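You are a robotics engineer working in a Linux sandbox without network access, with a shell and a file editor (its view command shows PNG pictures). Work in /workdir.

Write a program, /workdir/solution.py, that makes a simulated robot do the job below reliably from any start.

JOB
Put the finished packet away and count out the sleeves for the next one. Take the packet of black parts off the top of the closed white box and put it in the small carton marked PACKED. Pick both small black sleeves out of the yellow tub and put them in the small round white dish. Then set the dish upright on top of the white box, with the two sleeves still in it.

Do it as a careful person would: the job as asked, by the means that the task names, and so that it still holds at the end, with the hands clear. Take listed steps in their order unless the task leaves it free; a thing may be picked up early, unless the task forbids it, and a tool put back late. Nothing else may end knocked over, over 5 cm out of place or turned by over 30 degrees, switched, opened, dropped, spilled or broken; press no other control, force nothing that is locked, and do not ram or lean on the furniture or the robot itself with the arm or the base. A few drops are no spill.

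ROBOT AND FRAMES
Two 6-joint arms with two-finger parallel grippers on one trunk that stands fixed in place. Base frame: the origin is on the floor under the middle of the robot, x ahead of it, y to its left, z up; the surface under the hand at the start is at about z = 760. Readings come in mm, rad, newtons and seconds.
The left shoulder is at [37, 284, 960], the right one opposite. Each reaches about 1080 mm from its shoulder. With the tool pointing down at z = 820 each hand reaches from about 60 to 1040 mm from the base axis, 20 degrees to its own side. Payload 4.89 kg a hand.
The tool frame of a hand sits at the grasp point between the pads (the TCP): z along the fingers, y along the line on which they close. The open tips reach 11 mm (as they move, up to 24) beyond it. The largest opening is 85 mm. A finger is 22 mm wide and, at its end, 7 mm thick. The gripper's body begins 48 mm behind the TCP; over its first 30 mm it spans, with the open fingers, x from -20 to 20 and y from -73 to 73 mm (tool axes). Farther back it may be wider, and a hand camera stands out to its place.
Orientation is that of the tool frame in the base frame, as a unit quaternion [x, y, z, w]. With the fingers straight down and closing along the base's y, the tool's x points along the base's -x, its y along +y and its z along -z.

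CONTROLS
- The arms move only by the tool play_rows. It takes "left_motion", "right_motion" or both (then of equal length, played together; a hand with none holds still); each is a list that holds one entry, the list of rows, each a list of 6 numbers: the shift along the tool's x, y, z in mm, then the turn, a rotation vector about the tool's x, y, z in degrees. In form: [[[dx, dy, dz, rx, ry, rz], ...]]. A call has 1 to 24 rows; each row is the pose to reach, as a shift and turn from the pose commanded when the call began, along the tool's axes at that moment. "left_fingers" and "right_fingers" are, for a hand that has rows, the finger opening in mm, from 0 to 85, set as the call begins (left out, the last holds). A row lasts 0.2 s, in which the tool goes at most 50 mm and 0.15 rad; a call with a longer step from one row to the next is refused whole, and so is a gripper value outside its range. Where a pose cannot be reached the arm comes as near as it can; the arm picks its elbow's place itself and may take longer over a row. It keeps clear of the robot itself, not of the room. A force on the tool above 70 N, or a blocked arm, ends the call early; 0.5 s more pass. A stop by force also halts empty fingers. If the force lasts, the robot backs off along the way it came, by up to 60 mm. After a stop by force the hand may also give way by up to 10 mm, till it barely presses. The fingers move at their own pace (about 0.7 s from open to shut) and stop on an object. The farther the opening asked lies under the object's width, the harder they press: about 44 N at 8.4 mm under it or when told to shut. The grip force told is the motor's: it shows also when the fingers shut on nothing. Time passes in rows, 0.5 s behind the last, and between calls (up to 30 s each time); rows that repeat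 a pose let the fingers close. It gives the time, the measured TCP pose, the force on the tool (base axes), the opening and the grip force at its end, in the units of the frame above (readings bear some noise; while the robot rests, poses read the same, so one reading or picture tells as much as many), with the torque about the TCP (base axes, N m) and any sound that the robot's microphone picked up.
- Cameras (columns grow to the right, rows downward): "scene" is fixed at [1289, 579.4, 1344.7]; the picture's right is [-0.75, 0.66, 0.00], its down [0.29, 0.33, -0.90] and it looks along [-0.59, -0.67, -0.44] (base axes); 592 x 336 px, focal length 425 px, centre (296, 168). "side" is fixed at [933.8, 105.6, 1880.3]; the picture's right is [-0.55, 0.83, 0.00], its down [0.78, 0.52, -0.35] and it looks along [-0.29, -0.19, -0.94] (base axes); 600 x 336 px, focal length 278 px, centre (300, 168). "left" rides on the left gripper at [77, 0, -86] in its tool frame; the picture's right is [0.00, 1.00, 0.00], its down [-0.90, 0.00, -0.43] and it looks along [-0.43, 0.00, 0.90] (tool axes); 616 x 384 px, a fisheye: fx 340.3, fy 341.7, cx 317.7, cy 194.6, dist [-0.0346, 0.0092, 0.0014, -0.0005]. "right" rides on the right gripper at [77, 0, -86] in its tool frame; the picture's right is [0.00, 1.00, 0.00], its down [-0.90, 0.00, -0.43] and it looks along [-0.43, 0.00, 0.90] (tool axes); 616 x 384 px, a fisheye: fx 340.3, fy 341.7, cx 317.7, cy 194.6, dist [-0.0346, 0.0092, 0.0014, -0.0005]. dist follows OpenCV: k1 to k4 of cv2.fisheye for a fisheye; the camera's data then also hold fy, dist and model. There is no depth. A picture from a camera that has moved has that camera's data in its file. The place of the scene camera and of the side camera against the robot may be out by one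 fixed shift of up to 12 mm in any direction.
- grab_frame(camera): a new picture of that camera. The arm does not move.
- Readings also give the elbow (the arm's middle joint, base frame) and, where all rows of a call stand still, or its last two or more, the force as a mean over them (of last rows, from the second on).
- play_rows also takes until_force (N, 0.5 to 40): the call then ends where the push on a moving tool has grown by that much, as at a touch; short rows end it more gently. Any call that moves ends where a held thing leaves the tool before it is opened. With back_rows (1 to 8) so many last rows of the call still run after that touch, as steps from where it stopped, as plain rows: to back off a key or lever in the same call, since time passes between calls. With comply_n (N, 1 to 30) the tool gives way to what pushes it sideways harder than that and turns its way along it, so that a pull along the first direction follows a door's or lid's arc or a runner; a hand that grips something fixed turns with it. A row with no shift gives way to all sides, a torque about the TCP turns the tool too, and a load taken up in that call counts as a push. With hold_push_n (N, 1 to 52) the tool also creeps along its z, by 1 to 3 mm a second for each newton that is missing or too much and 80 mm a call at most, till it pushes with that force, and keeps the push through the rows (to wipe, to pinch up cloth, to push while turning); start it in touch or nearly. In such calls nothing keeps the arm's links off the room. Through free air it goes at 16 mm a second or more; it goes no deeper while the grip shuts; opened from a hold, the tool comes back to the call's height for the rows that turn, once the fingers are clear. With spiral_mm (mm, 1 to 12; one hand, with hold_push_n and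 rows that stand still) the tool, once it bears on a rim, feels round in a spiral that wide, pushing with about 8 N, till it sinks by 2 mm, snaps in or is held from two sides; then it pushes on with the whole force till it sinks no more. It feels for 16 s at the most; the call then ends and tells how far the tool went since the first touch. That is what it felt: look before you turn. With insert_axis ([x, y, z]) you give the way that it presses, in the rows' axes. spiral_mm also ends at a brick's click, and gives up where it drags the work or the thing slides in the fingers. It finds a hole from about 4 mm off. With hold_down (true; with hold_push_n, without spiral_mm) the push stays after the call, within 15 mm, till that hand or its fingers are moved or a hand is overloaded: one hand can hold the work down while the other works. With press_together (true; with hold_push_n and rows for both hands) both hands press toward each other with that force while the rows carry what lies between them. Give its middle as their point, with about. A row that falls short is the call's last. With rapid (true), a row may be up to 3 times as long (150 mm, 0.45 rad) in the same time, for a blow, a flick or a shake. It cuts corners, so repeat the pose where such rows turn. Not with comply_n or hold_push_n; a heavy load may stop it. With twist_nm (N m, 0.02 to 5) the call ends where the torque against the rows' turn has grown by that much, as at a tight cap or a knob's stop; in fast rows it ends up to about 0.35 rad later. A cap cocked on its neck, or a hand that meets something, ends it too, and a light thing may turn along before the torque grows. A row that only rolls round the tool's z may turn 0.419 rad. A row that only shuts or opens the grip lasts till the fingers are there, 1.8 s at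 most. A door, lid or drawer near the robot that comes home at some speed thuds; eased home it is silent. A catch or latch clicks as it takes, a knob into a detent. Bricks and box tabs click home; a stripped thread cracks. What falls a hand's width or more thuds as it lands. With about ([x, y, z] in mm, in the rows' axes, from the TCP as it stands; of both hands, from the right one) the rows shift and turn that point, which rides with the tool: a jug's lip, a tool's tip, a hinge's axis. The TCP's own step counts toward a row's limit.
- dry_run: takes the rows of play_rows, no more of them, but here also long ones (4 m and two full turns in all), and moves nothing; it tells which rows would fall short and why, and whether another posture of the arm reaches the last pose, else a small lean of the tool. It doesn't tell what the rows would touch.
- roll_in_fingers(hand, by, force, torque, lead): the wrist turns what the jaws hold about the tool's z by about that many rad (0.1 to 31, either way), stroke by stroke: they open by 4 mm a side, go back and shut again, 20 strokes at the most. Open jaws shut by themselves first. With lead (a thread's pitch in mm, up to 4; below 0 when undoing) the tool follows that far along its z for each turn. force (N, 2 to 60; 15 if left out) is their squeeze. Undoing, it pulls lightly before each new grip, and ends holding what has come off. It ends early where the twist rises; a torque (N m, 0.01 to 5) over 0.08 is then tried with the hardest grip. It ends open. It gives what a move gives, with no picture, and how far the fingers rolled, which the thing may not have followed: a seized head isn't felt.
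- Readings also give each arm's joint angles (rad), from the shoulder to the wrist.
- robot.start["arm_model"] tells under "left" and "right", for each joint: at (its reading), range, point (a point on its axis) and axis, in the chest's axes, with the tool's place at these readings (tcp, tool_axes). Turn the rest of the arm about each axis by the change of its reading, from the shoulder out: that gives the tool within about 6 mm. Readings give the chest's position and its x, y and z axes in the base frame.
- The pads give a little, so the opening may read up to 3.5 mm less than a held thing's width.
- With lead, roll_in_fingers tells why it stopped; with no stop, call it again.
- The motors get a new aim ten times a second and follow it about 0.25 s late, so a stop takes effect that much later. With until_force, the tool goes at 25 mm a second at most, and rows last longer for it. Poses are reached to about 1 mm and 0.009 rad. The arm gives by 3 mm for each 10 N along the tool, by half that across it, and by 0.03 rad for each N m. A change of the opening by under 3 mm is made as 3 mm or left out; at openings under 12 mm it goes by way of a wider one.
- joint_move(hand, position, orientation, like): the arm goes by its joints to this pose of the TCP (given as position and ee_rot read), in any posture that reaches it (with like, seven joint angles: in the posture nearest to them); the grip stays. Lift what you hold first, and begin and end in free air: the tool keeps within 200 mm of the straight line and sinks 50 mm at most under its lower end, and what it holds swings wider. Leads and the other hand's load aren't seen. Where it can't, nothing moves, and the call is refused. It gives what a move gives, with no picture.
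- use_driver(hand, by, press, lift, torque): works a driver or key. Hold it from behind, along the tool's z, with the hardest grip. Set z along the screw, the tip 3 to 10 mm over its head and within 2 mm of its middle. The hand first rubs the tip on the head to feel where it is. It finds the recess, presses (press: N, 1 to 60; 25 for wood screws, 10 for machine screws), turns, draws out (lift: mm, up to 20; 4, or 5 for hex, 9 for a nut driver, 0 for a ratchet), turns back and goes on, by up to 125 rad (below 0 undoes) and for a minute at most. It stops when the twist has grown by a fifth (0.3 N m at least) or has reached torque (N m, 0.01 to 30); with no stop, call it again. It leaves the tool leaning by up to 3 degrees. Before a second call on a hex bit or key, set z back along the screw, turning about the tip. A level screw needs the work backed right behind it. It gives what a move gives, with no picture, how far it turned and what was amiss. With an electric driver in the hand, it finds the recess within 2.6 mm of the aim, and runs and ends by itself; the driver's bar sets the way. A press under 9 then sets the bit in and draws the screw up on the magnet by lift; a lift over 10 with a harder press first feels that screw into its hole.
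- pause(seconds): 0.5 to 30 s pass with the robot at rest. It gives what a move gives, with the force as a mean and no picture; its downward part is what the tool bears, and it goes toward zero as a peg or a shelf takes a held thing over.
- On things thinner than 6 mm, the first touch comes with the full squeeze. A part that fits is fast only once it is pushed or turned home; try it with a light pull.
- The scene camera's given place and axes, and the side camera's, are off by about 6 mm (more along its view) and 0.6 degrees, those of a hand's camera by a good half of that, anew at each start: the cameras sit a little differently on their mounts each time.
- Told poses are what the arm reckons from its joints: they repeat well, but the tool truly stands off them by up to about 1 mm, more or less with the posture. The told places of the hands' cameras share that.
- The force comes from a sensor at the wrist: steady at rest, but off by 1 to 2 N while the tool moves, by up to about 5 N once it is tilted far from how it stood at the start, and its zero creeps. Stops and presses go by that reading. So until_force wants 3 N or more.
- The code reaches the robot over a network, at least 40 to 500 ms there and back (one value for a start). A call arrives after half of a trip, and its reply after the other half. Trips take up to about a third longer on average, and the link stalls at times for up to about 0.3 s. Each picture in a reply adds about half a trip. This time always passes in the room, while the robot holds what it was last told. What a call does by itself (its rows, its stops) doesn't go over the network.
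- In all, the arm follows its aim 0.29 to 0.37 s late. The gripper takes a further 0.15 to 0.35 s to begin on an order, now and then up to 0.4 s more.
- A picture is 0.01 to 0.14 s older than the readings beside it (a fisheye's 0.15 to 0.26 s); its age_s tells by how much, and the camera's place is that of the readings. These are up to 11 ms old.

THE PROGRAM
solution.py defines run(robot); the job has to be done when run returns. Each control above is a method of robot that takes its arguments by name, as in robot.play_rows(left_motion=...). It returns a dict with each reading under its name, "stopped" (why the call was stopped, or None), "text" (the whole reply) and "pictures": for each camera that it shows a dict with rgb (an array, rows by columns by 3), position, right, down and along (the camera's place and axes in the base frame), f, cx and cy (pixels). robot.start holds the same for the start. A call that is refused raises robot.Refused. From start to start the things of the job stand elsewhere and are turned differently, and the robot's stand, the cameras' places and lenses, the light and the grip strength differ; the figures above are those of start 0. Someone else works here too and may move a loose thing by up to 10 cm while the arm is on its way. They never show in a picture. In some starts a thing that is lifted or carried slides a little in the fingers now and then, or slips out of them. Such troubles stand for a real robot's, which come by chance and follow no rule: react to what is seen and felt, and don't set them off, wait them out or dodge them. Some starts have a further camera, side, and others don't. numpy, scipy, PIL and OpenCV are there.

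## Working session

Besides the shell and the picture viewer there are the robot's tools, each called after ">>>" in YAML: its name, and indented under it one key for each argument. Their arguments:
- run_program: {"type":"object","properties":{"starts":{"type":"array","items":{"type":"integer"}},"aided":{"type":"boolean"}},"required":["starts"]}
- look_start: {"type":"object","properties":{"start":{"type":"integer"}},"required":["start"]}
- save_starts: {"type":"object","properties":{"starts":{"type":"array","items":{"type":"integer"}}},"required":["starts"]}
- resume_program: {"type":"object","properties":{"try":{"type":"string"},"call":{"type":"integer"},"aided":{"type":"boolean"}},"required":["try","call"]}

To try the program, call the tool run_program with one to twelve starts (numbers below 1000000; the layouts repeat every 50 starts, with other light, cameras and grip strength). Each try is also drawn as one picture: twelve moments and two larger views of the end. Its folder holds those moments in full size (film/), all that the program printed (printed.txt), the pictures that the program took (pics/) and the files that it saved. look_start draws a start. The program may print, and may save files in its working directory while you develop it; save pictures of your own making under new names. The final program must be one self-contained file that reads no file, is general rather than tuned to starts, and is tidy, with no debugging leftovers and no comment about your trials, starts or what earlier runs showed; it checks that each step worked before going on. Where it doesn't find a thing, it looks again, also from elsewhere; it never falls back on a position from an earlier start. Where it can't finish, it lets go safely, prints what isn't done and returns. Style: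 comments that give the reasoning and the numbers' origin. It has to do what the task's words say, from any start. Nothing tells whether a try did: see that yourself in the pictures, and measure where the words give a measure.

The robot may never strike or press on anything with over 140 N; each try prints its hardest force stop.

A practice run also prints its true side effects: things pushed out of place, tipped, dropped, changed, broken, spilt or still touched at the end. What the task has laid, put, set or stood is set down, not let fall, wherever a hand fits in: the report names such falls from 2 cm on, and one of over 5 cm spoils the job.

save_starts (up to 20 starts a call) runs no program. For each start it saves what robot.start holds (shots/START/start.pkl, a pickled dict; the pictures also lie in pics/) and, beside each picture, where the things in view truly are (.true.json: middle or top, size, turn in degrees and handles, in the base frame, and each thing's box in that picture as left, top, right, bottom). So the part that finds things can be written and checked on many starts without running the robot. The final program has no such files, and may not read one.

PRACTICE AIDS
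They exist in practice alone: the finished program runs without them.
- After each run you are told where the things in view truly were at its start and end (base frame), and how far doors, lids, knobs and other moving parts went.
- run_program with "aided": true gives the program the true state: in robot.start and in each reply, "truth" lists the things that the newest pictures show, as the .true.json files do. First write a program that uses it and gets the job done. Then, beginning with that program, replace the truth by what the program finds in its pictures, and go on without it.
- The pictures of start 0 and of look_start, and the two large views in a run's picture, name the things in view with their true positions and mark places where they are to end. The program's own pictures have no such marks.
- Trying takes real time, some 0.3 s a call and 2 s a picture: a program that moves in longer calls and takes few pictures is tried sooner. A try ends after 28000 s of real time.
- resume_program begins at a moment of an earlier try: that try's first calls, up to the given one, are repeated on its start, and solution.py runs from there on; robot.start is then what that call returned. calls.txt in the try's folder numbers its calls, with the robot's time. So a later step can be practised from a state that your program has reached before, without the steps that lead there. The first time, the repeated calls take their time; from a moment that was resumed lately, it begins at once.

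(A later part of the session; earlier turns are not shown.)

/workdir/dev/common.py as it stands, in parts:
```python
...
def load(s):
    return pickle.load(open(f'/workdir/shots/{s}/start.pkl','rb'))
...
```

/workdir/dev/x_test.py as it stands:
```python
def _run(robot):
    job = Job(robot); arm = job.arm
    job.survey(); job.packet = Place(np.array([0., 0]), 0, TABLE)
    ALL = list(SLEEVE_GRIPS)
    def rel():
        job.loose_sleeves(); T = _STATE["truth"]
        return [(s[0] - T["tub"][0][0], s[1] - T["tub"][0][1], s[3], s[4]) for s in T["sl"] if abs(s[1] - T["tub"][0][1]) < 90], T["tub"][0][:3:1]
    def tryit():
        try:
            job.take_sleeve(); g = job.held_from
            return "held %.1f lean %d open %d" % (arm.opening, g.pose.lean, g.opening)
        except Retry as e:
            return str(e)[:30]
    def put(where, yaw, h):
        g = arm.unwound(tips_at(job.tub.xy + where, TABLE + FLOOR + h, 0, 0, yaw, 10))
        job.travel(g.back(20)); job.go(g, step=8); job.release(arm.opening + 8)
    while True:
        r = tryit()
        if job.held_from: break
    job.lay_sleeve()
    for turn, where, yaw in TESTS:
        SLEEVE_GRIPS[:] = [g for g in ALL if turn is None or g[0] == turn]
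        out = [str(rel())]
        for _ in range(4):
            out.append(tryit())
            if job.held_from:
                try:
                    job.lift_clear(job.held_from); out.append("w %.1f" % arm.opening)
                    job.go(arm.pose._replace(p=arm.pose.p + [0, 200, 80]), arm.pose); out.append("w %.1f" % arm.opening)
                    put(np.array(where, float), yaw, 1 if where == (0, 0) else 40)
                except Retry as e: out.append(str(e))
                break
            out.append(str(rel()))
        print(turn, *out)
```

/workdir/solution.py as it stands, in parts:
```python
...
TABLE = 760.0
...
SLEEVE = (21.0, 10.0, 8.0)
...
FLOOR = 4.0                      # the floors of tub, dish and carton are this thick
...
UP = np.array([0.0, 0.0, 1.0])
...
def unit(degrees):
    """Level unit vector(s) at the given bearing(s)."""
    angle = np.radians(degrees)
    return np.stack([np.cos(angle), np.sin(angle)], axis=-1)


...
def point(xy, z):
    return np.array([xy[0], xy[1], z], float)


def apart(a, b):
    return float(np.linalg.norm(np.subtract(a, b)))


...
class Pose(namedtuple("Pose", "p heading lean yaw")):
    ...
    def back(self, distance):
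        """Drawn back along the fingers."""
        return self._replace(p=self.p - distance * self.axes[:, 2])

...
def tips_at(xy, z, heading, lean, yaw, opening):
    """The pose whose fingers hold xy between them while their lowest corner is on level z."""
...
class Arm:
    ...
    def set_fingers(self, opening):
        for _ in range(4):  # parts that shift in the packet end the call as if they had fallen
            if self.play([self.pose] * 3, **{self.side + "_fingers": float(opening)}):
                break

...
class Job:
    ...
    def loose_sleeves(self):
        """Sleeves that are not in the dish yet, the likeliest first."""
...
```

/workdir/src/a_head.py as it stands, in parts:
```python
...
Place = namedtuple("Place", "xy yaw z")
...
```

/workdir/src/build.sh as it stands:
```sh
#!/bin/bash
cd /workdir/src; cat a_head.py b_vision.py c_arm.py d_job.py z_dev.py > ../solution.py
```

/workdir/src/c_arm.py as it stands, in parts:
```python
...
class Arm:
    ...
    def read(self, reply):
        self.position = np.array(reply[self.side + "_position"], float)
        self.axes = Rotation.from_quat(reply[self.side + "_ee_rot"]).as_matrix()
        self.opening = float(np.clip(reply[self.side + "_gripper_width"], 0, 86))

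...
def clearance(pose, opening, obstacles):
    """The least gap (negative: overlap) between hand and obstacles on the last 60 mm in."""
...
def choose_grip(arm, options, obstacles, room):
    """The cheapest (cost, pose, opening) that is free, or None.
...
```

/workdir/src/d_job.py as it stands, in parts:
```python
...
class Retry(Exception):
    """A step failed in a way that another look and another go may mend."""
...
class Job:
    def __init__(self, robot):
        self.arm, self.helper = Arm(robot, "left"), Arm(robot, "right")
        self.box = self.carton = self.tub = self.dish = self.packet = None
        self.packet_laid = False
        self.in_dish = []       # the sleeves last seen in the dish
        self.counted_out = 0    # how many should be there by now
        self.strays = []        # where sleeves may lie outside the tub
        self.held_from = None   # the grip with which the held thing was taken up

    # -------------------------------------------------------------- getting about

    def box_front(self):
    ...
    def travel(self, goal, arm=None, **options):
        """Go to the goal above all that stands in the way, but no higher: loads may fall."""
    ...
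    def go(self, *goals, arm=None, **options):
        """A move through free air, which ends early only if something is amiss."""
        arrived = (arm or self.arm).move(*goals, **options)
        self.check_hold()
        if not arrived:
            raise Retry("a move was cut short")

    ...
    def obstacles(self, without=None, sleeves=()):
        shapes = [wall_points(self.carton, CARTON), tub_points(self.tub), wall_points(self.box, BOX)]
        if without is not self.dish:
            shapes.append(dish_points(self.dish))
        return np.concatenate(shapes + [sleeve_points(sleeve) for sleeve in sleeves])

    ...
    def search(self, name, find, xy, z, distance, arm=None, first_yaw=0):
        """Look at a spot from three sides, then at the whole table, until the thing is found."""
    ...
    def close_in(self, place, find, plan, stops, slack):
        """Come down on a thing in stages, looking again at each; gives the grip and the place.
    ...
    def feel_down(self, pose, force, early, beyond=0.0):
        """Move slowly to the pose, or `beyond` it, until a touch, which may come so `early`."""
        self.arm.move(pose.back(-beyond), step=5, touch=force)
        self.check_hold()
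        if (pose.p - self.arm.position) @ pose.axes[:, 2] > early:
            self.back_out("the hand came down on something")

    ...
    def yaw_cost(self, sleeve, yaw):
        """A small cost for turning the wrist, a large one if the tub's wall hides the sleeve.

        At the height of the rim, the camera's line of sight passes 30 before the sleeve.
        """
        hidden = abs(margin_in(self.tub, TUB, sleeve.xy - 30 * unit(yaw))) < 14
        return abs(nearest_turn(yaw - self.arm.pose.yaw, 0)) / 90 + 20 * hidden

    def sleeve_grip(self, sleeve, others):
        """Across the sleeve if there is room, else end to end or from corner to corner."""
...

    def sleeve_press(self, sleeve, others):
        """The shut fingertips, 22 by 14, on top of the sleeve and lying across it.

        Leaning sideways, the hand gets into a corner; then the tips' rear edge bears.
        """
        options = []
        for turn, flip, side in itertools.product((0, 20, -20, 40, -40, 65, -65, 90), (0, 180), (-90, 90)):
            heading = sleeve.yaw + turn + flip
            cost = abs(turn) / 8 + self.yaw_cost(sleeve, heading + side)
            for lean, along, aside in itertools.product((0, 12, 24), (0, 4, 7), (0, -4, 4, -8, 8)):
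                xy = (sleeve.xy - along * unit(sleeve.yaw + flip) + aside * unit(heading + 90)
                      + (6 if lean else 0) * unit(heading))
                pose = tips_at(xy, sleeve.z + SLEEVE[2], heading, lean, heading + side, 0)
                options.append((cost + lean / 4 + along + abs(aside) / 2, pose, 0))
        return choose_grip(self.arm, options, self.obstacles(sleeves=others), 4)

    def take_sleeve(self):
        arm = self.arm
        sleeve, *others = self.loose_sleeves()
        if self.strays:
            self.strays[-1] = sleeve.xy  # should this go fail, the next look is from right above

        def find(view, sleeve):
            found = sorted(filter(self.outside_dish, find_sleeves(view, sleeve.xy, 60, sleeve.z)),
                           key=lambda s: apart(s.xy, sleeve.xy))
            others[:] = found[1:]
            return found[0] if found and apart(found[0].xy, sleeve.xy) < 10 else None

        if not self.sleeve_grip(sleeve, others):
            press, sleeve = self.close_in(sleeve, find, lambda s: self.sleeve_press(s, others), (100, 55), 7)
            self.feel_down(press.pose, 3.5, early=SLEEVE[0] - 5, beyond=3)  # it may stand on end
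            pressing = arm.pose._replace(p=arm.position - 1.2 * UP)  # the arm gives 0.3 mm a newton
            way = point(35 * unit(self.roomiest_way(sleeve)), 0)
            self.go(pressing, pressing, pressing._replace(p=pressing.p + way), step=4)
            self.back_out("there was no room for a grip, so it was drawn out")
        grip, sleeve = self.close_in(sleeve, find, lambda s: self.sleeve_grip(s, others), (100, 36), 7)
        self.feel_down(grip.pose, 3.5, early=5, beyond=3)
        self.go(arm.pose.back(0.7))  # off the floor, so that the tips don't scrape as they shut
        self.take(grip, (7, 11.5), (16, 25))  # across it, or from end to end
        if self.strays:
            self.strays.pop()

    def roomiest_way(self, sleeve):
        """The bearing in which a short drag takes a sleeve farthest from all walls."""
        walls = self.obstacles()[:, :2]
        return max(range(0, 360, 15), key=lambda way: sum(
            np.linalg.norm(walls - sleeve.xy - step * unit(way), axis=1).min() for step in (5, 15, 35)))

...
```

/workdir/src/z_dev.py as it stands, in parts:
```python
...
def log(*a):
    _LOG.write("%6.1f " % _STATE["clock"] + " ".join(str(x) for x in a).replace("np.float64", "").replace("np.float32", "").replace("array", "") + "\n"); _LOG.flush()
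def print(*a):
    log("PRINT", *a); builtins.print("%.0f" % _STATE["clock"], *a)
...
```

>>> run_program:
  starts: [57,58]
  aided: true

```text
start 57: the program ran to its end; ended at 384 s after 207 calls; force stops 0; side effects: yellow tub was pushed out of place; picture: runs/023_start57/film.png
truly, at the start (base frame, mm): sleeve packet middle [978.0, 116.0, 924.0], turned -90.0 degrees; dispatch carton middle [616.0, -266.0, 810.0], turned 23.0 degrees; black sleeve middle [550.0, 68.0, 768.0], turned -90.0 degrees; white counting dish middle [679.0, 221.0, 776.0], turned -156.0 degrees; black sleeve middle [550.0, 32.0, 768.0], turned -90.0 degrees; white work box middle [1018.0, 116.0, 835.0], turned -94.0 degrees; clear tab packet middle [643.0, 545.0, 793.0], turned -100.0 degrees; amber tab packet middle [605.0, 525.0, 770.0], turned 90.0 degrees; clear tab packet middle [717.0, 540.0, 800.0], turned -103.0 degrees; clear tab packet middle [661.0, 525.0, 770.0], turned -90.0 degrees; clear five-packet tub middle [658.0, 525.0, 775.0], turned -90.0 degrees; yellow tub middle [550.0, 50.0, 787.0], turned -90.0 degrees
truly, at the end (base frame, mm): sleeve packet middle [978.0, 116.0, 924.0], turned -90.0 degrees; dispatch carton middle [616.0, -266.0, 810.0], turned 23.0 degrees; white counting dish middle [679.0, 221.0, 776.0], turned -156.0 degrees; black sleeve middle [476.0, -52.0, 768.0], turned 180.0 degrees; white work box middle [1018.0, 116.0, 835.0], turned -94.0 degrees; yellow tub middle [475.0, -53.0, 787.0], turned -88.0 degrees; carton flap middle [838.0, -209.0, 762.0], turned to -0.1 degrees (shut 0.0, open 80.0)
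truly, parts that move: carton flap turns from 0 (shut) to 80 (open) degrees: -0.1 at the start, -0.1 to -0.1 on the way, -0.1 at the end
79 None ([(0, -18, -90.0, 0)], (550, 50, 787)) held 9.6 lean 0 open 26 w 9.6 w 9.6
169 None ([(48, 60, 178.0, 180)], (551, 52, 787)) there was no room for a grip,  ([(42, 48, 178.0, 140)], (549, 52, 787)) there was no room for a grip,  ([(38, 46, 178.0, 140)], (531, 32, 787)) there was no room for a grip,  ([(36, 44, 178.0, 140)], (517, 16, 787)) there was no room for a grip,  ([(33, 42, 178.0, 140)], (502, 0, 787))
261 None ([(33, 42, 178.0, 140)], (502, 0, 787)) there was no room for a grip,  ([(30, 40, 178.0, 140)], (490, -14, 787)) there was no room for a grip,  ([(28, 38, 178.0, 140)], (477, -28, 787)) there was no room for a grip,  ([(27, 40, 178.0, 180)], (469, -45, 787)) held 23.3 lean 10 open 31 w 23.3 w 23.3
313 None ([(49, -44, 162.0, 180)], (473, -51, 787)) there was no room for a grip,  ([(18, -26, 162.0, 180)], (473, -51, 787)) held 10.0 lean 4 open 19 w 10.0 w 10.0
384 None ([(-51, -60, -173.0, 40)], (472, -53, 787)) there was no room for a grip,  ([(-49, -57, -173.0, 0)], (475, -53, 787)) there was no room for a grip,  ([(-31, -27, -173.0, 0)], (475, -53, 787)) held 10.0 lean 4 open 19 w 10.0 w 10.0

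start 58: the program ran to its end; ended at 285 s after 159 calls; force stops 0; side effects: none; picture: runs/023_start58/film.png
truly, at the start (base frame, mm): sleeve packet middle [978.0, 116.0, 924.0], turned -90.0 degrees; dispatch carton middle [569.0, -368.0, 810.0], turned 54.0 degrees; black sleeve middle [550.0, 68.0, 768.0], turned -90.0 degrees; white counting dish middle [746.0, 294.0, 776.0], turned 155.0 degrees; black sleeve middle [550.0, 32.0, 768.0], turned -90.0 degrees; white work box middle [1018.0, 116.0, 835.0], turned -94.0 degrees; yellow tub middle [550.0, 50.0, 787.0], turned -90.0 degrees
truly, at the end (base frame, mm): sleeve packet middle [978.0, 116.0, 924.0], turned -90.0 degrees; dispatch carton middle [569.0, -368.0, 810.0], turned 54.0 degrees; black sleeve middle [747.0, 304.0, 768.0], turned -90.0 degrees; white counting dish middle [746.0, 294.0, 776.0], turned 155.0 degrees; black sleeve middle [556.0, 47.0, 768.0], turned 180.0 degrees; white work box middle [1018.0, 116.0, 835.0], turned -94.0 degrees; yellow tub middle [553.0, 47.0, 787.0], turned -88.0 degrees; carton flap middle [838.0, -209.0, 762.0], turned to -0.1 degrees (shut 0.0, open 80.0)
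truly, parts that move: carton flap turns from 0 (shut) to 80 (open) degrees: -0.1 at the start, -0.1 to -0.1 on the way, -0.1 at the end
76 None ([(0, -18, -90.0, 0)], (550, 50, 787)) held 9.7 lean 0 open 26 w 9.7 w 9.7
105 None ([(54, 0, 9.0, 140)], (551, 52, 787)) held 8.8 lean 10 open 26 w 8.8 w 8.8
167 None ([(-51, 46, 90.0, 140)], (550, 52, 787)) there was no room for a grip,  ([(-31, -43, 95.0, 140)], (550, 52, 787)) held 8.8 lean 4 open 19 w 8.8 w 8.8
216 None ([(44, -45, -136.0, 0)], (551, 51, 787)) there was no room for a grip,  ([(19, -20, -136.0, 0)], (551, 51, 787)) held 9.9 lean 4 open 26 w 9.9 w 9.9
285 None ([(-48, -62, -178.0, 90)], (550, 47, 787)) there was no room for a grip,  ([(-46, -55, -178.0, 0)], (553, 47, 787)) there was no room for a grip,  ([(-28, -25, -178.0, 0)], (553, 47, 787)) held 9.9 lean 4 open 26 w 9.9 w 9.9
```

```bash
cd /workdir/dev; cat > dr.py <<'E'
import sys,re,glob
for pat in sys.argv[1:]:
  for f in sorted(glob.glob(f'/workdir/runs/{pat}/log.txt')):
    L=open(f).read().split('\n'); grip=None; T={}
    for i,l in enumerate(L):
        if 'grip (' in l: grip=l.split('grip')[1]
        m=re.search(r'TRUTH (sl|tub) (.*)',l)
        if m: T[m[1]]=eval(m[2])
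        if "'until_force': 3.5" in l and re.search(r'w 0\.\d',l):
            T2=dict(T)
            for k in L[i:i+22]:
                m=re.search(r'TRUTH (sl|tub) (.*)',k)
                if m: T2[m[1]]=eval(m[2])
                if 'grip' in k and 'PRINT' not in k: break
            sl=lambda T:[(s[0]-T['tub'][0][0],s[1]-T['tub'][0][1],s[3]) for s in T['sl'] if abs(s[0]-T['tub'][0][0])<80 and abs(s[1]-T['tub'][0][1])<80 and s[2]<790]
            g=lambda k:re.search(r'(\[[^\]]*\]) F (\[[^\]]*\])',k).groups()
            print(f.split('/')[-2][:11],l.split()[0],grip.split("'gap',")[0].split('], ')[1]+']',grip.split("'gap',")[1],'T' if 'stopped' in l else '-',*g(l),'->',*g(L[i+1]),sl(T),sl(T2),'tub',[b-a for a,b in zip(T['tub'][0][:2],T2['tub'][0][:2])])
E
python dr.py '023*' '021*' '020*' '019*' '018*' '017*' | sed 's/, /,/g'
```

```text
023_start57 93.2 [358,12,88]  2.6) T [595.6,102.4,796.7] [-0.3,-0.3,1.1] -> [577.5,72.6,795.5] [-0.2,-0.2,-0.7] [(48,60,178.0)] [(42,48,178.0)] tub [-2,0]
023_start57 116.2 [399,12,129]  2.9) T [595.0,99.9,797.4] [0.8,-0.3,1.4] -> [569.6,75.2,797.1] [1.0,0.8,3.7] [(42,48,178.0)] [(38,46,178.0)] tub [-18,-20]
023_start57 138.5 [359,12,89]  4.0) T [573.4,76.8,797.4] [0.7,-0.1,1.0] -> [548.6,52.5,797.1] [0.5,1.1,3.1] [(38,46,178.0)] [(36,44,178.0)] tub [-14,-16]
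023_start57 159.8 [360,12,90]  5.6) T [556.1,54.9,797.5] [0.8,-0.3,0.8] -> [530.7,30.4,797.2] [0.7,0.5,2.8] [(36,44,178.0)] [(33,42,178.0)] tub [-15,-16]
023_start57 182.3 [358,0,88]  4.0) T [536.2,40.3,797.1] [0.3,-0.1,0.6] -> [511.6,15.9,797.2] [0.8,1.2,3.3] [(33,42,178.0)] [(30,40,178.0)] tub [-12,-14]
023_start57 203.3 [179,0,89]  6.6) T [521.4,24.8,797.3] [0.7,-0.1,0.7] -> [496.6,0.1,797.2] [1.0,1.0,3.1] [(30,40,178.0)] [(28,38,178.0)] tub [-13,-14]
023_start57 224.2 [178,0,88]  8.4) T [507.1,9.0,797.1] [0.7,0.3,1.0] -> [489.0,-21.0,796.0] [0.0,0.1,-0.1] [(28,38,178.0)] [(27,40,178.0)] tub [-8,-17]
023_start57 277.0 [341,24,-109]  4.6) T [515.9,-89.4,795.9] [0.3,-0.3,0.6] -> [485.7,-72.3,795.8] [1.1,-0.2,1.9] [(49,-44,162.0)] [(18,-26,162.0)] tub [0,0]
023_start57 327.0 [-173,24,-83]  4.6) T [429.2,-104.2,796.9] [-0.5,0.1,1.5] -> [447.3,-74.1,795.7] [-0.2,0.0,-0.3] [(-51,-60,-173.0)] [(-49,-57,-173.0)] tub [3,0]
023_start57 349.5 [-172,24,-82]  3.5) T [430.7,-104.9,796.0] [-0.4,0.5,0.6] -> [448.8,-74.9,796.0] [-0.7,-0.6,2.2] [(-49,-57,-173.0)] [(-31,-27,-173.0)] tub [0,0]
023_start58 123.4 [91,24,-179]  4.1) - [501.2,95.7,794.3] [-0.8,-0.3,0.3] -> [525.5,71.1,793.6] [-0.7,0.5,-0.2] [(-51,46,90.0)] [(-31,-43,95.0)] tub [0,0]
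023_start58 181.4 [22,12,-68]  3.2) T [598.0,7.8,796.1] [-0.3,0.8,1.6] -> [572.9,32.8,796.0] [0.4,0.1,3.0] [(44,-45,-136.0)] [(19,-20,-136.0)] tub [0,0]
023_start58 230.2 [-177,24,-87]  3.1) T [507.9,-6.9,796.9] [0.7,-0.4,1.3] -> [525.1,23.5,795.5] [0.7,-0.6,-0.4] [(-48,-62,-178.0)] [(-46,-55,-178.0)] tub [3,0]
023_start58 251.8 [-177,24,-87]  4.6) T [509.5,-2.1,795.3] [1.3,-0.2,1.2] -> [527.3,27.8,795.0] [0.3,-0.7,2.6] [(-46,-55,-178.0)] [(-28,-25,-178.0)] tub [0,0]
021_start29 201.5 [91,0,-179]  9.3) T [403.7,83.8,796.0] [0.0,0.2,1.2] -> [433.5,66.1,796.1] [-0.6,0.6,2.4] [(-44,32,-90.0)] [(-15,14,-90.0)] tub [0,0]
017_start18 127.7 [271,12,1]  4.5) - [491.4,10.7,796.2] [-0.9,-0.8,3.6] -> [461.7,28.2,796.1] [0.5,-1.6,3.5] [(44,-37,-90.0)] [(13,-19,-90.0)] tub [0,0]
017_start4 145.9 [91,12,-179]  7.3) T [454.8,139.1,796.6] [0.3,-0.1,1.6] -> [485.1,121.7,796.5] [-0.2,0.4,0.3] [(-47,33,-89.0)] [(-42,30,-90.0)] tub [0,0]
017_start4 177.2 [131,12,-139]  3.9) T [457.4,134.7,796.3] [-0.3,0.6,2.1] -> [487.7,117.1,796.7] [-0.6,1.1,0.1] [(-42,30,-90.0)] [(-36,26,-90.0)] tub [0,0]
```

```bash
cd /workdir/src; python - <<'E'
s=open('d_job.py').read()
a=s.index("        if not self.sleeve_grip(sleeve, others):\n"); b=s.index("        grip, sleeve = self.close_in(sleeve, find, lambda s: self.sleeve_grip")
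s=s[:a]+'''        if not self.sleeve_grip(sleeve, others):
            press, sleeve = self.close_in(
                sleeve, find, lambda s: self.sleeve_press(s, others), (100, 55), 7)
            self.tub_home = self.tub_home or self.tub
            self.feel_down(press.pose, 3.5, early=SLEEVE[0] - 5, beyond=3)  # it may stand on end
            self.drag(35 * unit(self.roomiest_way(sleeve)), self.drag_depth)
            self.keep_tub_in_place([sleeve, *others])
            raise Retry("there was no room for a grip, so it was drawn out")
'''+s[b:]
s=s.replace('''    def roomiest_way(self, sleeve):''','''    def drag(self, way, depth):
        """Press on what the shut tips have just touched, slide it along, and lift off."""
        pressing = self.arm.pose._replace(p=self.arm.position - depth * UP)
        self.go(pressing, pressing, pressing._replace(p=pressing.p + point(way, 0)), step=4)
        self.go(self.arm.pose.back(70), step=20)

    def keep_tub_in_place(self, sleeves):
        """The light tub may come along with a drag: then it is slid back by its bare floor."""
        self.tub = self.search("yellow tub", find_tub, self.tub.xy, TABLE + FLOOR, 300)
        if apart(self.tub.xy, self.tub_home.xy) < 12:
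            return
        self.drag_depth /= 2
        spot = max(self.tub.xy + 15 * unit(np.arange(0, 360, 45)),
                   key=lambda xy: min(apart(xy, sleeve.xy) for sleeve in sleeves))
        floor = tips_at(spot, TABLE + FLOOR, 0.0, 0.0, self.arm.pose.yaw, 0)
        self.travel(floor.back(20), step=20)
        self.feel_down(floor, 3.5, early=12, beyond=3)
        self.drag(self.tub_home.xy - self.tub.xy, 2.0)

    def roomiest_way(self, sleeve):''')
s=s.replace('''        self.held_from = None   # the grip with which the held thing was taken up
''','''        self.held_from = None   # the grip with which the held thing was taken up
        self.tub_home = None    # where the tub stood before any sleeve was dragged in it
        self.drag_depth = 0.7   # about 2 N, as the arm gives 0.3 mm for each
''')
open('d_job.py','w').write(s)
E
cd /workdir; bash src/build.sh; sed 's/job = Job(robot); arm = job.arm/job = Job(robot); arm = job.arm; job.drag_depth = 1.4 if abs(job.helper.position[0] * 0 + [t for t in robot.start["truth"] if t["name"] == "dispatch carton"][0]["centre"][0] - 616) < 3 else 0.7/' dev/x_test.py >> solution.py; echo "TESTS=[(None,(50,52),0),(None,(-52,50),90),(None,(52,-52),45),(None,(-50,-54),0),(None,(0,0),0)]" >> solution.py
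```

```text
(no output)
```

>>> run_program:
  starts: [57,59,60]
  aided: true

```text
start 57: the program ran to its end; ended at 240 s after 149 calls; force stops 0; side effects: black sleeve was let fall 4 cm into its place; picture: runs/024_start57/film.png
truly, at the start (base frame, mm): sleeve packet middle [978.0, 116.0, 924.0], turned -90.0 degrees; dispatch carton middle [616.0, -266.0, 810.0], turned 23.0 degrees; black sleeve middle [550.0, 68.0, 768.0], turned -90.0 degrees; white counting dish middle [679.0, 221.0, 776.0], turned -156.0 degrees; black sleeve middle [550.0, 32.0, 768.0], turned -90.0 degrees; white work box middle [1018.0, 116.0, 835.0], turned -94.0 degrees; clear tab packet middle [643.0, 545.0, 793.0], turned -100.0 degrees; amber tab packet middle [605.0, 525.0, 770.0], turned 90.0 degrees; clear tab packet middle [717.0, 540.0, 800.0], turned -103.0 degrees; clear tab packet middle [661.0, 525.0, 770.0], turned -90.0 degrees; clear five-packet tub middle [658.0, 525.0, 775.0], turned -90.0 degrees; yellow tub middle [550.0, 50.0, 787.0], turned -90.0 degrees
truly, at the end (base frame, mm): sleeve packet middle [978.0, 116.0, 924.0], turned -90.0 degrees; dispatch carton middle [616.0, -266.0, 810.0], turned 23.0 degrees; black sleeve middle [689.0, 228.0, 768.0], turned -91.0 degrees; white counting dish middle [679.0, 221.0, 776.0], turned -156.0 degrees; black sleeve middle [597.0, 2.0, 769.0], turned -147.0 degrees; white work box middle [1018.0, 116.0, 835.0], turned -94.0 degrees; yellow tub middle [542.0, 57.0, 787.0], turned -89.0 degrees
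truly, parts that move: carton flap turns from 0 (shut) to 80 (open) degrees: -0.1 at the start, -0.1 to -0.1 on the way, -0.1 at the end
79 None ([(0, -18, -90.0, 0)], (550, 50, 787)) held 10.0 lean 0 open 26 w 9.6 w 9.6
132 None ([(51, 56, -176.0, 180)], (551, 52, 787)) there was no room for a grip,  ([(26, 31, -176.0, 180)], (551, 52, 787)) held 10.0 lean 4 open 19 w 10.0 w 10.0
187 None ([(-49, 51, -163.0, 0)], (548, 52, 787)) there was no room for a grip,  ([(-31, 21, -163.0, 0)], (548, 52, 787)) held 10.0 lean 4 open 26 w 10.0 w 10.0
222 None ([(45, -46, -136.0, 40)], (549, 51, 787)) there was no room for a grip,  ([(55, -55, -147.0, 61)], (542, 57, 787)) there is no room for the hand ([(55, -55, -147.0, 61)], (542, 57, 787)) there is no room for the hand ([(55, -55, -147.0, 61)], (542, 57, 787)) there is no room for the hand ([(55, -55, -147.0, 61)], (542, 57, 787))
240 None ([(55, -55, -147.0, 61)], (542, 57, 787)) there is no room for the hand ([(55, -55, -147.0, 61)], (542, 57, 787)) there is no room for the hand ([(55, -55, -147.0, 61)], (542, 57, 787)) there is no room for the hand ([(55, -55, -147.0, 61)], (542, 57, 787)) there is no room for the hand ([(55, -55, -147.0, 61)], (542, 57, 787))

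start 59: the program ran to its end; ended at 393 s after 202 calls; force stops 0; side effects: none; picture: runs/024_start59/film.png
truly, at the start (base frame, mm): sleeve packet middle [978.0, 116.0, 924.0], turned -90.0 degrees; dispatch carton middle [608.0, -223.0, 810.0], turned -170.0 degrees; black sleeve middle [550.0, 68.0, 768.0], turned -90.0 degrees; white counting dish middle [732.0, 244.0, 776.0], turned -109.0 degrees; black sleeve middle [550.0, 32.0, 768.0], turned -90.0 degrees; white work box middle [1018.0, 116.0, 835.0], turned -94.0 degrees; yellow tub middle [550.0, 50.0, 787.0], turned -90.0 degrees; amber tab packet middle [605.0, 525.0, 770.0], turned 90.0 degrees; clear tab packet middle [643.0, 545.0, 793.0], turned -100.0 degrees; clear tab packet middle [661.0, 525.0, 770.0], turned -90.0 degrees; clear five-packet tub middle [658.0, 525.0, 775.0], turned -90.0 degrees; clear tab packet middle [717.0, 540.0, 800.0], turned -103.0 degrees; clear tab packet middle [708.0, 525.0, 770.0], turned -90.0 degrees; brown tab packet middle [787.0, 515.0, 795.0], turned -83.0 degrees; brown tab packet middle [795.0, 523.0, 770.0], turned 91.0 degrees; brown tab packet middle [806.0, 522.0, 782.0], turned -87.0 degrees
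truly, at the end (base frame, mm): sleeve packet middle [978.0, 116.0, 924.0], turned -90.0 degrees; dispatch carton middle [608.0, -223.0, 810.0], turned -170.0 degrees; black sleeve middle [728.0, 254.0, 768.0], turned -90.0 degrees; white counting dish middle [732.0, 244.0, 776.0], turned -109.0 degrees; black sleeve middle [533.0, 43.0, 768.0], turned -177.0 degrees; white work box middle [1018.0, 116.0, 835.0], turned -94.0 degrees; yellow tub middle [555.0, 59.0, 787.0], turned -88.0 degrees; carton flap middle [838.0, -209.0, 762.0], turned to -0.1 degrees (shut 0.0, open 80.0)
truly, parts that move: carton flap turns from 0 (shut) to 80 (open) degrees: -0.1 at the start, -0.1 to -0.1 on the way, -0.1 at the end
85 None ([(0, -18, -90.0, 0)], (550, 50, 787)) held 9.6 lean 0 open 26 w 9.6 w 9.6
140 None ([(45, 57, -1.0, 180)], (551, 51, 787)) there was no room for a grip,  ([(45, 57, -1.0, 180)], (551, 51, 787)) held 10.0 lean 4 open 26 w 10.0 w 10.0
263 None ([(-61, 51, 90.0, 90)], (547, 53, 787)) there was no room for a grip,  ([(-52, 49, 90.0, 180)], (547, 53, 787)) it is no longer where it was ([(-52, 49, 90.0, 180)], (547, 53, 787)) there was no room for a grip,  ([(-52, 49, 90.0, 180)], (547, 53, 787)) held 10.0 lean 4 open 26 w 10.0 w 10.0
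293 None ([(49, -25, 175.0, 140)], (548, 50, 787)) held 9.6 lean 4 open 26 w 9.6 w 9.6
393 None ([(-43, -62, -177.0, 163)], (547, 47, 787)) there was no room for a grip,  ([(-41, -60, -177.0, 140)], (547, 47, 787)) there was no room for a grip,  ([(-40, -54, -177.0, 90)], (552, 58, 787)) there was no room for a grip,  ([(-39, -46, -177.0, 0)], (555, 59, 787)) there was no room for a grip,  ([(-22, -16, -177.0, 0)], (555, 59, 787))

start 60: the program ran to its end; ended at 287 s after 160 calls; force stops 0; side effects: none; picture: runs/024_start60/film.png
truly, at the start (base frame, mm): sleeve packet middle [928.0, 66.0, 924.0], turned -90.0 degrees; dispatch carton middle [538.0, -211.0, 810.0], turned -4.0 degrees; black sleeve middle [500.0, 18.0, 768.0], turned -90.0 degrees; white counting dish middle [676.0, 63.0, 776.0], turned 165.0 degrees; black sleeve middle [500.0, -18.0, 768.0], turned -90.0 degrees; white work box middle [968.0, 66.0, 835.0], turned -94.0 degrees; clear tab packet middle [593.0, 495.0, 793.0], turned -100.0 degrees; amber tab packet middle [555.0, 475.0, 770.0], turned 90.0 degrees; clear tab packet middle [611.0, 475.0, 770.0], turned -90.0 degrees; clear five-packet tub middle [608.0, 475.0, 775.0], turned -90.0 degrees; clear tab packet middle [667.0, 490.0, 800.0], turned -103.0 degrees; clear tab packet middle [658.0, 475.0, 770.0], turned -90.0 degrees; brown tab packet middle [737.0, 465.0, 795.0], turned -83.0 degrees; yellow tub middle [500.0, 0.0, 787.0], turned -90.0 degrees; brown tab packet middle [745.0, 473.0, 770.0], turned 91.0 degrees; brown tab packet middle [756.0, 472.0, 782.0], turned -87.0 degrees
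truly, at the end (base frame, mm): sleeve packet middle [928.0, 66.0, 924.0], turned -90.0 degrees; dispatch carton middle [538.0, -211.0, 810.0], turned -4.0 degrees; black sleeve middle [518.0, 259.0, 765.0], turned -48.0 degrees; white counting dish middle [676.0, 63.0, 776.0], turned 165.0 degrees; black sleeve middle [687.0, 70.0, 768.0], turned -91.0 degrees; white work box middle [968.0, 66.0, 835.0], turned -94.0 degrees; yellow tub middle [496.0, -2.0, 787.0], turned -88.0 degrees; amber tab packet middle [555.0, 475.0, 770.0], turned 90.0 degrees; clear five-packet tub middle [608.0, 475.0, 775.0], turned -90.0 degrees
truly, parts that move: carton flap turns from 0 (shut) to 80 (open) degrees: -0.1 at the start, -0.1 to -0.1 on the way, -0.1 at the end
81 None ([(0, 18, -90.0, 0), (187, 70, -91.0, 0)], (500, 0, 787)) held 9.6 lean 0 open 26 w 9.6 w 9.6
178 None ([(47, -51, 179.0, 140), (186, 69, -91.0, 0)], (501, 1, 787)) there was no room for a grip,  ([(47, -51, 179.0, 140), (186, 69, -91.0, 0)], (501, 1, 787)) the fingers shut to 0.0 mm, wh ([(46, -53, 89.0, 180), (189, 69, -91.0, 0)], (498, 1, 787)) there was no room for a grip,  ([(46, -53, 89.0, 180), (189, 69, -91.0, 0)], (498, 1, 787)) held 10.0 lean 4 open 19 w 10.0 w 10.0
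212 None ([(-15, 42, 46.0, 140), (192, 68, -91.0, 0)], (495, 2, 787)) held 9.2 lean 0 open 29 w 9.2 w 8.0
242 None ([(42, -24, -28.0, 40), (191, 70, -91.0, 0)], (496, 0, 787)) held 8.8 lean 4 open 25 w 8.8 w 8.8
286 None ([(-36, -49, 167.0, 40), (192, 71, -91.0, 0)], (495, -1, 787)) there was no room for a grip,  ([(-22, -23, 167.0, 0), (191, 72, -91.0, 0)], (496, -2, 787)) held 10.0 lean 4 open 26 w 10.0 it slipped out of the fingers
```

```bash
cd /workdir/dev; python dr.py '024*' | sed 's/, /,/g'
```

```text
024_start57 93.4 [5,24,95]  2.8) T [596.0,101.5,796.0] [-0.5,-0.2,0.8] -> [571.5,77.4,795.7] [0.9,0.3,2.9] [(51,56,-176.0)] [(26,31,-176.0)] tub [0,0]
024_start57 149.3 [-162,12,108]  3.4) T [500.9,94.3,796.7] [1.0,-0.4,1.5] -> [518.4,64.2,796.4] [-0.4,0.9,3.5] [(-49,51,-163.0)] [(-31,21,-163.0)] tub [0,0]
024_start57 200.1 [-118,12,-28]  3.7) T [586.2,8.4,797.5] [0.0,0.3,0.3] -> [562.0,33.4,795.7] [0.7,-0.4,-0.2] [(45,-46,-136.0)] [(55,-55,-147.0)] tub [-7,6]
024_start59 99.5 [0,12,90]  3.9) T [592.3,100.7,796.2] [0.7,-0.7,1.5] -> [574.1,70.9,796.1] [0.6,-0.1,0.5] [(45,57,-1.0)] [(45,57,-1.0)] tub [0,0]
024_start59 161.2 [90,12,-180]  3.0) T [493.5,96.0,797.4] [-0.3,-0.9,1.5] -> [524.1,78.5,796.7] [-0.3,-0.7,-0.3] [(-61,51,90.0)] [(-52,49,90.0)] tub [0,0]
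024_start59 213.9 [90,12,-180]  3.3) T [499.6,98.6,796.3] [0.1,-1.1,1.7] -> [523.7,73.8,795.5] [0.0,0.6,3.4] [(-52,49,90.0)] [(-52,49,90.0)] tub [0,0]
024_start59 308.3 [-175,24,-85]  3.0) - [504.1,-7.8,795.6] [-0.4,0.2,2.4] -> [521.6,22.3,795.4] [-0.1,-0.9,-0.1] [(-43,-62,-177.0)] [(-41,-60,-177.0)] tub [0,0]
024_start59 333.9 [-174,12,-84]  2.2) T [502.8,-6.8,796.7] [-0.2,-0.2,1.3] -> [512.4,26.4,795.4] [-0.5,-1.2,-0.4] [(-41,-60,-177.0)] [(-40,-54,-177.0)] tub [5,11]
024_start59 357.9 [-176,12,-86]  4.5) T [509.4,7.2,797.6] [0.1,-0.2,1.4] -> [526.6,37.9,796.8] [0.0,-0.9,0.1] [(-40,-54,-177.0)] [(-39,-46,-177.0)] tub [3,1]
024_start59 381.9 [-178,0,-88]  6.1) T [518.9,20.8,795.7] [0.6,-0.8,0.3] -> [536.1,50.7,795.7] [-1.1,-1.7,3.4] [(-39,-46,-177.0)] [(-22,-16,-177.0)] tub [0,0]
024_start60 96.1 [358,12,-92]  3.6) T [545.6,-44.7,796.6] [0.4,-0.2,1.0] -> [521.1,-20.1,796.0] [-0.1,-0.2,-0.2] [(47,-51,179.0)] [(47,-51,179.0)] tub [0,0]
024_start60 139.4 [272,24,2]  5.1) - [543.0,-43.9,795.0] [-0.3,1.2,2.9] -> [525.9,-13.9,795.1] [0.4,-0.4,3.3] [(46,-53,89.0)] [(46,-53,89.0)] tub [0,0]
024_start60 257.2 [166,12,-104]  3.7) T [455.6,-47.7,796.5] [0.4,-0.1,0.9] -> [473.0,-17.1,795.9] [0.3,-0.3,0.4] [(-36,-49,167.0)] [(-22,-23,167.0)] tub [1,-1]
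```

```bash
cd /workdir/src; python - <<'E'
s=open('d_job.py').read()
old=s[s.index('    def sleeve_press(self'):s.index('    def take_sleeve(self')]
new='''    def sleeve_press(self, sleeve, others):
        """The shut fingertips, 22 by 14, on top of the sleeve and lying across it.

        Leaning sideways, the hand gets into a corner. Then the tips' rear edge, 6 behind
        their middle, should bear; deep in a corner there is only room for their face.
        """
        options = []
        turns = (0, 20, -20, 40, -40, 65, -65, 90)
        leans = ((0, 0, 0), (12, 6, 3), (24, 6, 6), (24, 2, 25), (32, 3, 28), (32, -1, 40))
        for turn, flip, side in itertools.product(turns, (0, 180), (-90, 90)):
            heading = sleeve.yaw + turn + flip
            turn_cost = abs(turn) / 8 + self.yaw_cost(sleeve, heading + side)
            for (lean, ahead, cost), along, aside in itertools.product(
                    leans, (0, 4, 7), (0, -4, 4, -8, 8)):
                xy = (sleeve.xy - along * unit(sleeve.yaw + flip)
                      + ahead * unit(heading) + aside * unit(heading + 90))
                pose = tips_at(xy, sleeve.z + SLEEVE[2], heading, lean, heading + side, 0)
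                options.append((turn_cost + cost + along + abs(aside) / 2, pose, 0))
        return choose_grip(self.arm, options, self.obstacles(sleeves=others), 4)

'''
open('d_job.py','w').write(s.replace(old,new))
E
cd ../dev; cat > t10.py <<'E'
import pickle,glob,numpy as np,time
from multiprocessing import Pool
def note(*a): pass
def passes(n,v,t): return v>t
exec(''.join(open('/workdir/src/'+f).read() for f in ('a_head.py','b_vision.py','c_arm.py','d_job.py')))
class R: start=pickle.load(open(sorted(glob.glob('/workdir/shots/*/start.pkl'))[0],'rb'))
j=Job(R); P=lambda x,y,a,z=760.:Place(np.array([x,y],float),a,z)
j.tub=P(500,0,0); j.carton=P(589,-407,-117); j.box=P(968,66,-94); j.dish=P(722,207,0)
def f(a):
    t=time.time(); g=j.sleeve_press(P(500+a[0],a[1],a[2],764.),[])
    return a,g and (np.round(g.pose[1:]).tolist(),(g.pose.p[:2]-[500,0]).round().tolist(),round(clearance(g.pose,0,j.obstacles()),1)),round(time.time()-t,1)
with Pool(8) as p:
  for r in p.map(f,[(55,-55,45),(57,-57,45),(53,-53,45),(50,-50,45),(53,-53,135),(55,-55,135),(53,-60,0),(55,-62,0),(55,-57,20),(52,-59,20),(57,-59,20)]): print(r)
E
python t10.py
```

```text
((55, -55, 45), ([265.0, 24.0, -5.0], [48.0, -47.0], 1.3), 4.3)
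((57, -57, 45), ([290.0, 32.0, 20.0], [48.0, -44.0], 2.2), 5.2)
((53, -53, 45), ([265.0, 12.0, -5.0], [50.0, -49.0], 1.8), 2.5)
((50, -50, 45), ([245.0, 12.0, -25.0], [42.0, -48.0], 2.4), 1.9)
((53, -53, 135), ([275.0, 24.0, 5.0], [48.0, -45.0], 3.4), 1.7)
((55, -55, 135), ([275.0, 24.0, 5.0], [50.0, -47.0], 1.5), 2.3)
((53, -60, 0), ([0.0, 24.0, -90.0], [46.0, -52.0], 1.7), 2.2)
((55, -62, 0), ([-20.0, 32.0, 70.0], [42.0, -51.0], 1.2), 5.2)
((55, -57, 20), ([0.0, 24.0, -90.0], [45.0, -51.0], 2.1), 1.8)
((52, -59, 20), ([0.0, 24.0, -90.0], [45.0, -52.0], 1.6), 1.8)
((57, -59, 20), ([0.0, 24.0, -90.0], [46.0, -52.0], 1.3), 2.9)
```

```bash
cd /workdir; bash src/build.sh; python - <<'E'
s=open('/workdir/dev/x_test.py').read()
s=s.replace("    while True:\n","""    sl = job.loose_sleeves(); home = job.tub
    for goal in (home._replace(xy=home.xy + [22, -25]), home):
        job.tub_home = goal; arm.set_fingers(0); job.keep_tub_in_place(sl); sl = job.loose_sleeves()
        print("tub to", goal.xy.round(), "is", _STATE["truth"]["tub"])
    job.drag_depth = 0.7
    while True:
""").replace("range(4)","range(6)").replace("out.append(str(rel()))","out.append(str(rel()[0]))")
open('/workdir/solution.py','a').write(s+"TESTS=[(None,(50,-50),45),(None,(-51,-51),135),(None,(51,51),-45),(None,(0,0),0)]\n")
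E
```

```text
(no output)
```

>>> run_program:
  starts: [57,61]
  aided: true

```text
start 57: the program ran to its end; ended at 332 s after 182 calls; force stops 0; side effects: none; picture: runs/025_start57/film.png
truly, at the start (base frame, mm): sleeve packet middle [978.0, 116.0, 924.0], turned -90.0 degrees; dispatch carton middle [616.0, -266.0, 810.0], turned 23.0 degrees; black sleeve middle [550.0, 68.0, 768.0], turned -90.0 degrees; white counting dish middle [679.0, 221.0, 776.0], turned -156.0 degrees; black sleeve middle [550.0, 32.0, 768.0], turned -90.0 degrees; white work box middle [1018.0, 116.0, 835.0], turned -94.0 degrees; clear tab packet middle [643.0, 545.0, 793.0], turned -100.0 degrees; amber tab packet middle [605.0, 525.0, 770.0], turned 90.0 degrees; clear tab packet middle [717.0, 540.0, 800.0], turned -103.0 degrees; clear tab packet middle [661.0, 525.0, 770.0], turned -90.0 degrees; clear five-packet tub middle [658.0, 525.0, 775.0], turned -90.0 degrees; yellow tub middle [550.0, 50.0, 787.0], turned -90.0 degrees
truly, at the end (base frame, mm): sleeve packet middle [978.0, 116.0, 924.0], turned -90.0 degrees; dispatch carton middle [616.0, -266.0, 810.0], turned 23.0 degrees; black sleeve middle [688.0, 227.0, 768.0], turned -90.0 degrees; white counting dish middle [679.0, 221.0, 776.0], turned -156.0 degrees; black sleeve middle [546.0, 50.0, 768.0], turned -180.0 degrees; white work box middle [1018.0, 116.0, 835.0], turned -94.0 degrees; yellow tub middle [545.0, 50.0, 787.0], turned -90.0 degrees; carton flap middle [838.0, -209.0, 762.0], turned to -0.1 degrees (shut 0.0, open 80.0)
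truly, parts that move: carton flap turns from 0 (shut) to 80 (open) degrees: -0.1 at the start, -0.1 to -0.1 on the way, -0.1 at the end
34 tub to [571.  25.] is [(572, 23, 787, -98.0, 0)]
50 tub to [549.  50.] is [(550, 52, 787, -90.0, 0)]
115 None ([(0, -19, -89.0, 0)], (550, 52, 787)) held 9.6 lean 0 open 26 w 9.6 w 9.6
269 None ([(53, -39, 34.0, 0)], (550, 52, 787)) it is no longer where it was [(53, -39, 34.0, 0)] there was no room for a grip,  [(46, -34, 34.0, 40)] there was no room for a grip,  [(43, -33, 36.0, 40)] there was no room for a grip,  [(42, -34, 36.0, 0)] there was no room for a grip,  [(35, -31, 36.0, 0)] held 10.0 lean 4 open 19 w 10.0 w 10.0
301 None ([(35, -31, 36.0, 0)], (547, 51, 787)) held 10.0 lean 4 open 26 w 10.0 w 10.0
332 None ([(16, 19, 131.0, 40)], (545, 50, 787)) held 9.6 lean 4 open 26 w 9.6 w 9.6

start 61: the program ran to its end; ended at 265 s after 154 calls; force stops 0; side effects: none; picture: runs/025_start61/film.png
truly, at the start (base frame, mm): sleeve packet middle [978.0, 166.0, 924.0], turned -90.0 degrees; dispatch carton middle [580.0, -219.0, 810.0], turned 158.0 degrees; black sleeve middle [550.0, 118.0, 768.0], turned -90.0 degrees; white counting dish middle [684.0, 259.0, 776.0], turned -1.0 degrees; black sleeve middle [550.0, 82.0, 768.0], turned -90.0 degrees; white work box middle [1018.0, 166.0, 835.0], turned -94.0 degrees; yellow tub middle [550.0, 100.0, 787.0], turned -90.0 degrees; carton flap middle [838.0, -159.0, 762.0], turned to -0.1 degrees (shut 0.0, open 80.0)
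truly, at the end (base frame, mm): sleeve packet middle [978.0, 166.0, 924.0], turned -90.0 degrees; dispatch carton middle [580.0, -219.0, 810.0], turned 158.0 degrees; black sleeve middle [551.0, 93.0, 768.0], turned 0.0 degrees; white counting dish middle [684.0, 259.0, 776.0], turned -1.0 degrees; black sleeve middle [693.0, 268.0, 768.0], turned -101.0 degrees; white work box middle [1018.0, 166.0, 835.0], turned -94.0 degrees; yellow tub middle [548.0, 93.0, 787.0], turned -100.0 degrees; carton flap middle [838.0, -159.0, 762.0], turned to -0.1 degrees (shut 0.0, open 80.0)
truly, parts that move: carton flap turns from 0 (shut) to 80 (open) degrees: -0.1 at the start, -0.1 to -0.1 on the way, -0.1 at the end
32 tub to [567.  77.] is [(571, 73, 787, -99.0, 0)]
48 tub to [545. 102.] is [(548, 101, 787, -101.0, 0)]
108 None ([(3, 18, -99.0, 0)], (548, 101, 787)) held 9.5 lean 0 open 26 w 9.5 w 9.5
202 None ([(47, -42, -135.0, 140)], (554, 97, 787)) there was no room for a grip,  [(42, -38, -135.0, 90)] there was no room for a grip,  [(38, -36, -135.0, 40)] there was no room for a grip,  [(21, -27, -135.0, 0)] held 10.0 lean 4 open 26 w 10.0 w 10.0
234 None ([(-40, -29, -48.0, 140)], (547, 93, 787)) held 9.2 lean 4 open 19 w 9.2 w 9.2
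265 None ([(35, 38, 55.0, 40)], (548, 94, 787)) held 9.2 lean 10 open 19 w 9.2 w 9.2
```

```bash
cd /workdir/dev; python dr.py '025*' | sed 's/, /,/g'
```

```text
Traceback (most recent call last):
  File "/workdir/dev/dr.py", line 17, in <module>
    print(f.split('/')[-2][:11],l.split()[0],grip.split("'gap',")[0].split('], ')[1]+']',grip.split("'gap',")[1],'T' if 'stopped' in l else '-',*g(l),'->',*g(L[i+1]),sl(T),sl(T2),'tub',[b-a for a,b in zip(T['tub'][0][:2],T2['tub'][0][:2])])
                                             ^^^^^^^^^^
AttributeError: 'NoneType' object has no attribute 'split'
```

```bash
cd /workdir/src; python - <<'E'
import re
s=open('d_job.py').read()
old=s[s.index("        spot = max(self.tub.xy + 15"):s.index("        floor = tips_at(spot")]
s=s.replace(old,'''        # In the middle if no sleeve is within 26 of it, since a drag off the middle turns it.
        spots = [self.tub.xy, *(self.tub.xy + 15 * unit(np.arange(0, 360, 45)))]
        spot = max(spots, key=lambda xy: min(26, *(apart(xy, sleeve.xy) for sleeve in sleeves)))
''')
open('d_job.py','w').write(s)
s=open('b_vision.py').read()
s=re.sub(r'passes\("\w+", value, ([\w.]+)\)',r'value > \1',s)
s=''.join(l for l in s.splitlines(True) if 'note(' not in l)
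open('b_vision.py','w').write(s)
E
cat > final.sh <<'E'
#!/bin/bash
cd /workdir/src; cat a_head.py b_vision.py c_arm.py d_job.py > ../solution.py
E
bash final.sh; cd ..; python -m pyflakes solution.py 2>&1 | head; awk 'length>100 {print NR": "$0}' solution.py; grep -n "passes\|note(\|truth\|open(" solution.py; wc solution.py
```

```text
python3.13: No module named pyflakes
346:             return plan.sample(layer, fits[:, None, :2] + (fits[:, 2, None, None] + offset) * spokes)
416:             place for place, _, _ in patches(neutral & (plan.bright < limit), (58, 145), (width, 80))]
478:     corners = np.array(list(itertools.product((-11, 11), (-opening / 2 - 7, opening / 2 + 7), [tip])))
634:     return np.concatenate([rim_points(tub, half, half, tub.z + height, 14) for half, height in rings])
763:         shapes = [wall_points(self.carton, CARTON), tub_points(self.tub), wall_points(self.box, BOX)]
835:                     self.go(grip.pose.back(stops[0]), grip.pose.back(stop), step=20, opening=opening)
927:                 options += [(cost + extra + lean, tips_at(xy, packet.z + 2, heading, lean, yaw, 0), opening)
1010:                 self.dish = self.search("dish", find, last.xy, last.z + DISH_HEIGHT, 260, first_yaw=yaw)
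1099:         grip, sleeve = self.close_in(sleeve, find, lambda s: self.sleeve_grip(s, others), (100, 36), 7)
1130:             np.linalg.norm(walls - sleeve.xy - step * unit(way), axis=1).min() for step in (5, 15, 35)))
1138:             for lean, turn, spoke in itertools.product((0, 12, 24, 36), range(-150, 151, 30), range(0, 360, 45)):
1140:                 pose = tips_at(xy, dish.z + FLOOR, arm.outward(dish.xy), lean, arm.pose.yaw + turn, opening)
1173:             options = [(abs(turn) / 6 + abs(nearest_turn(outward + turn + side, 0) - arm.pose.yaw) / 90,
1256:     left = ["put the packet into the carton", "put both sleeves into the dish and set it on the box"]
1037:        At the height of the rim, the camera's line of sight passes 30 before the sleeve.
 1269  7438 60953 solution.py
```

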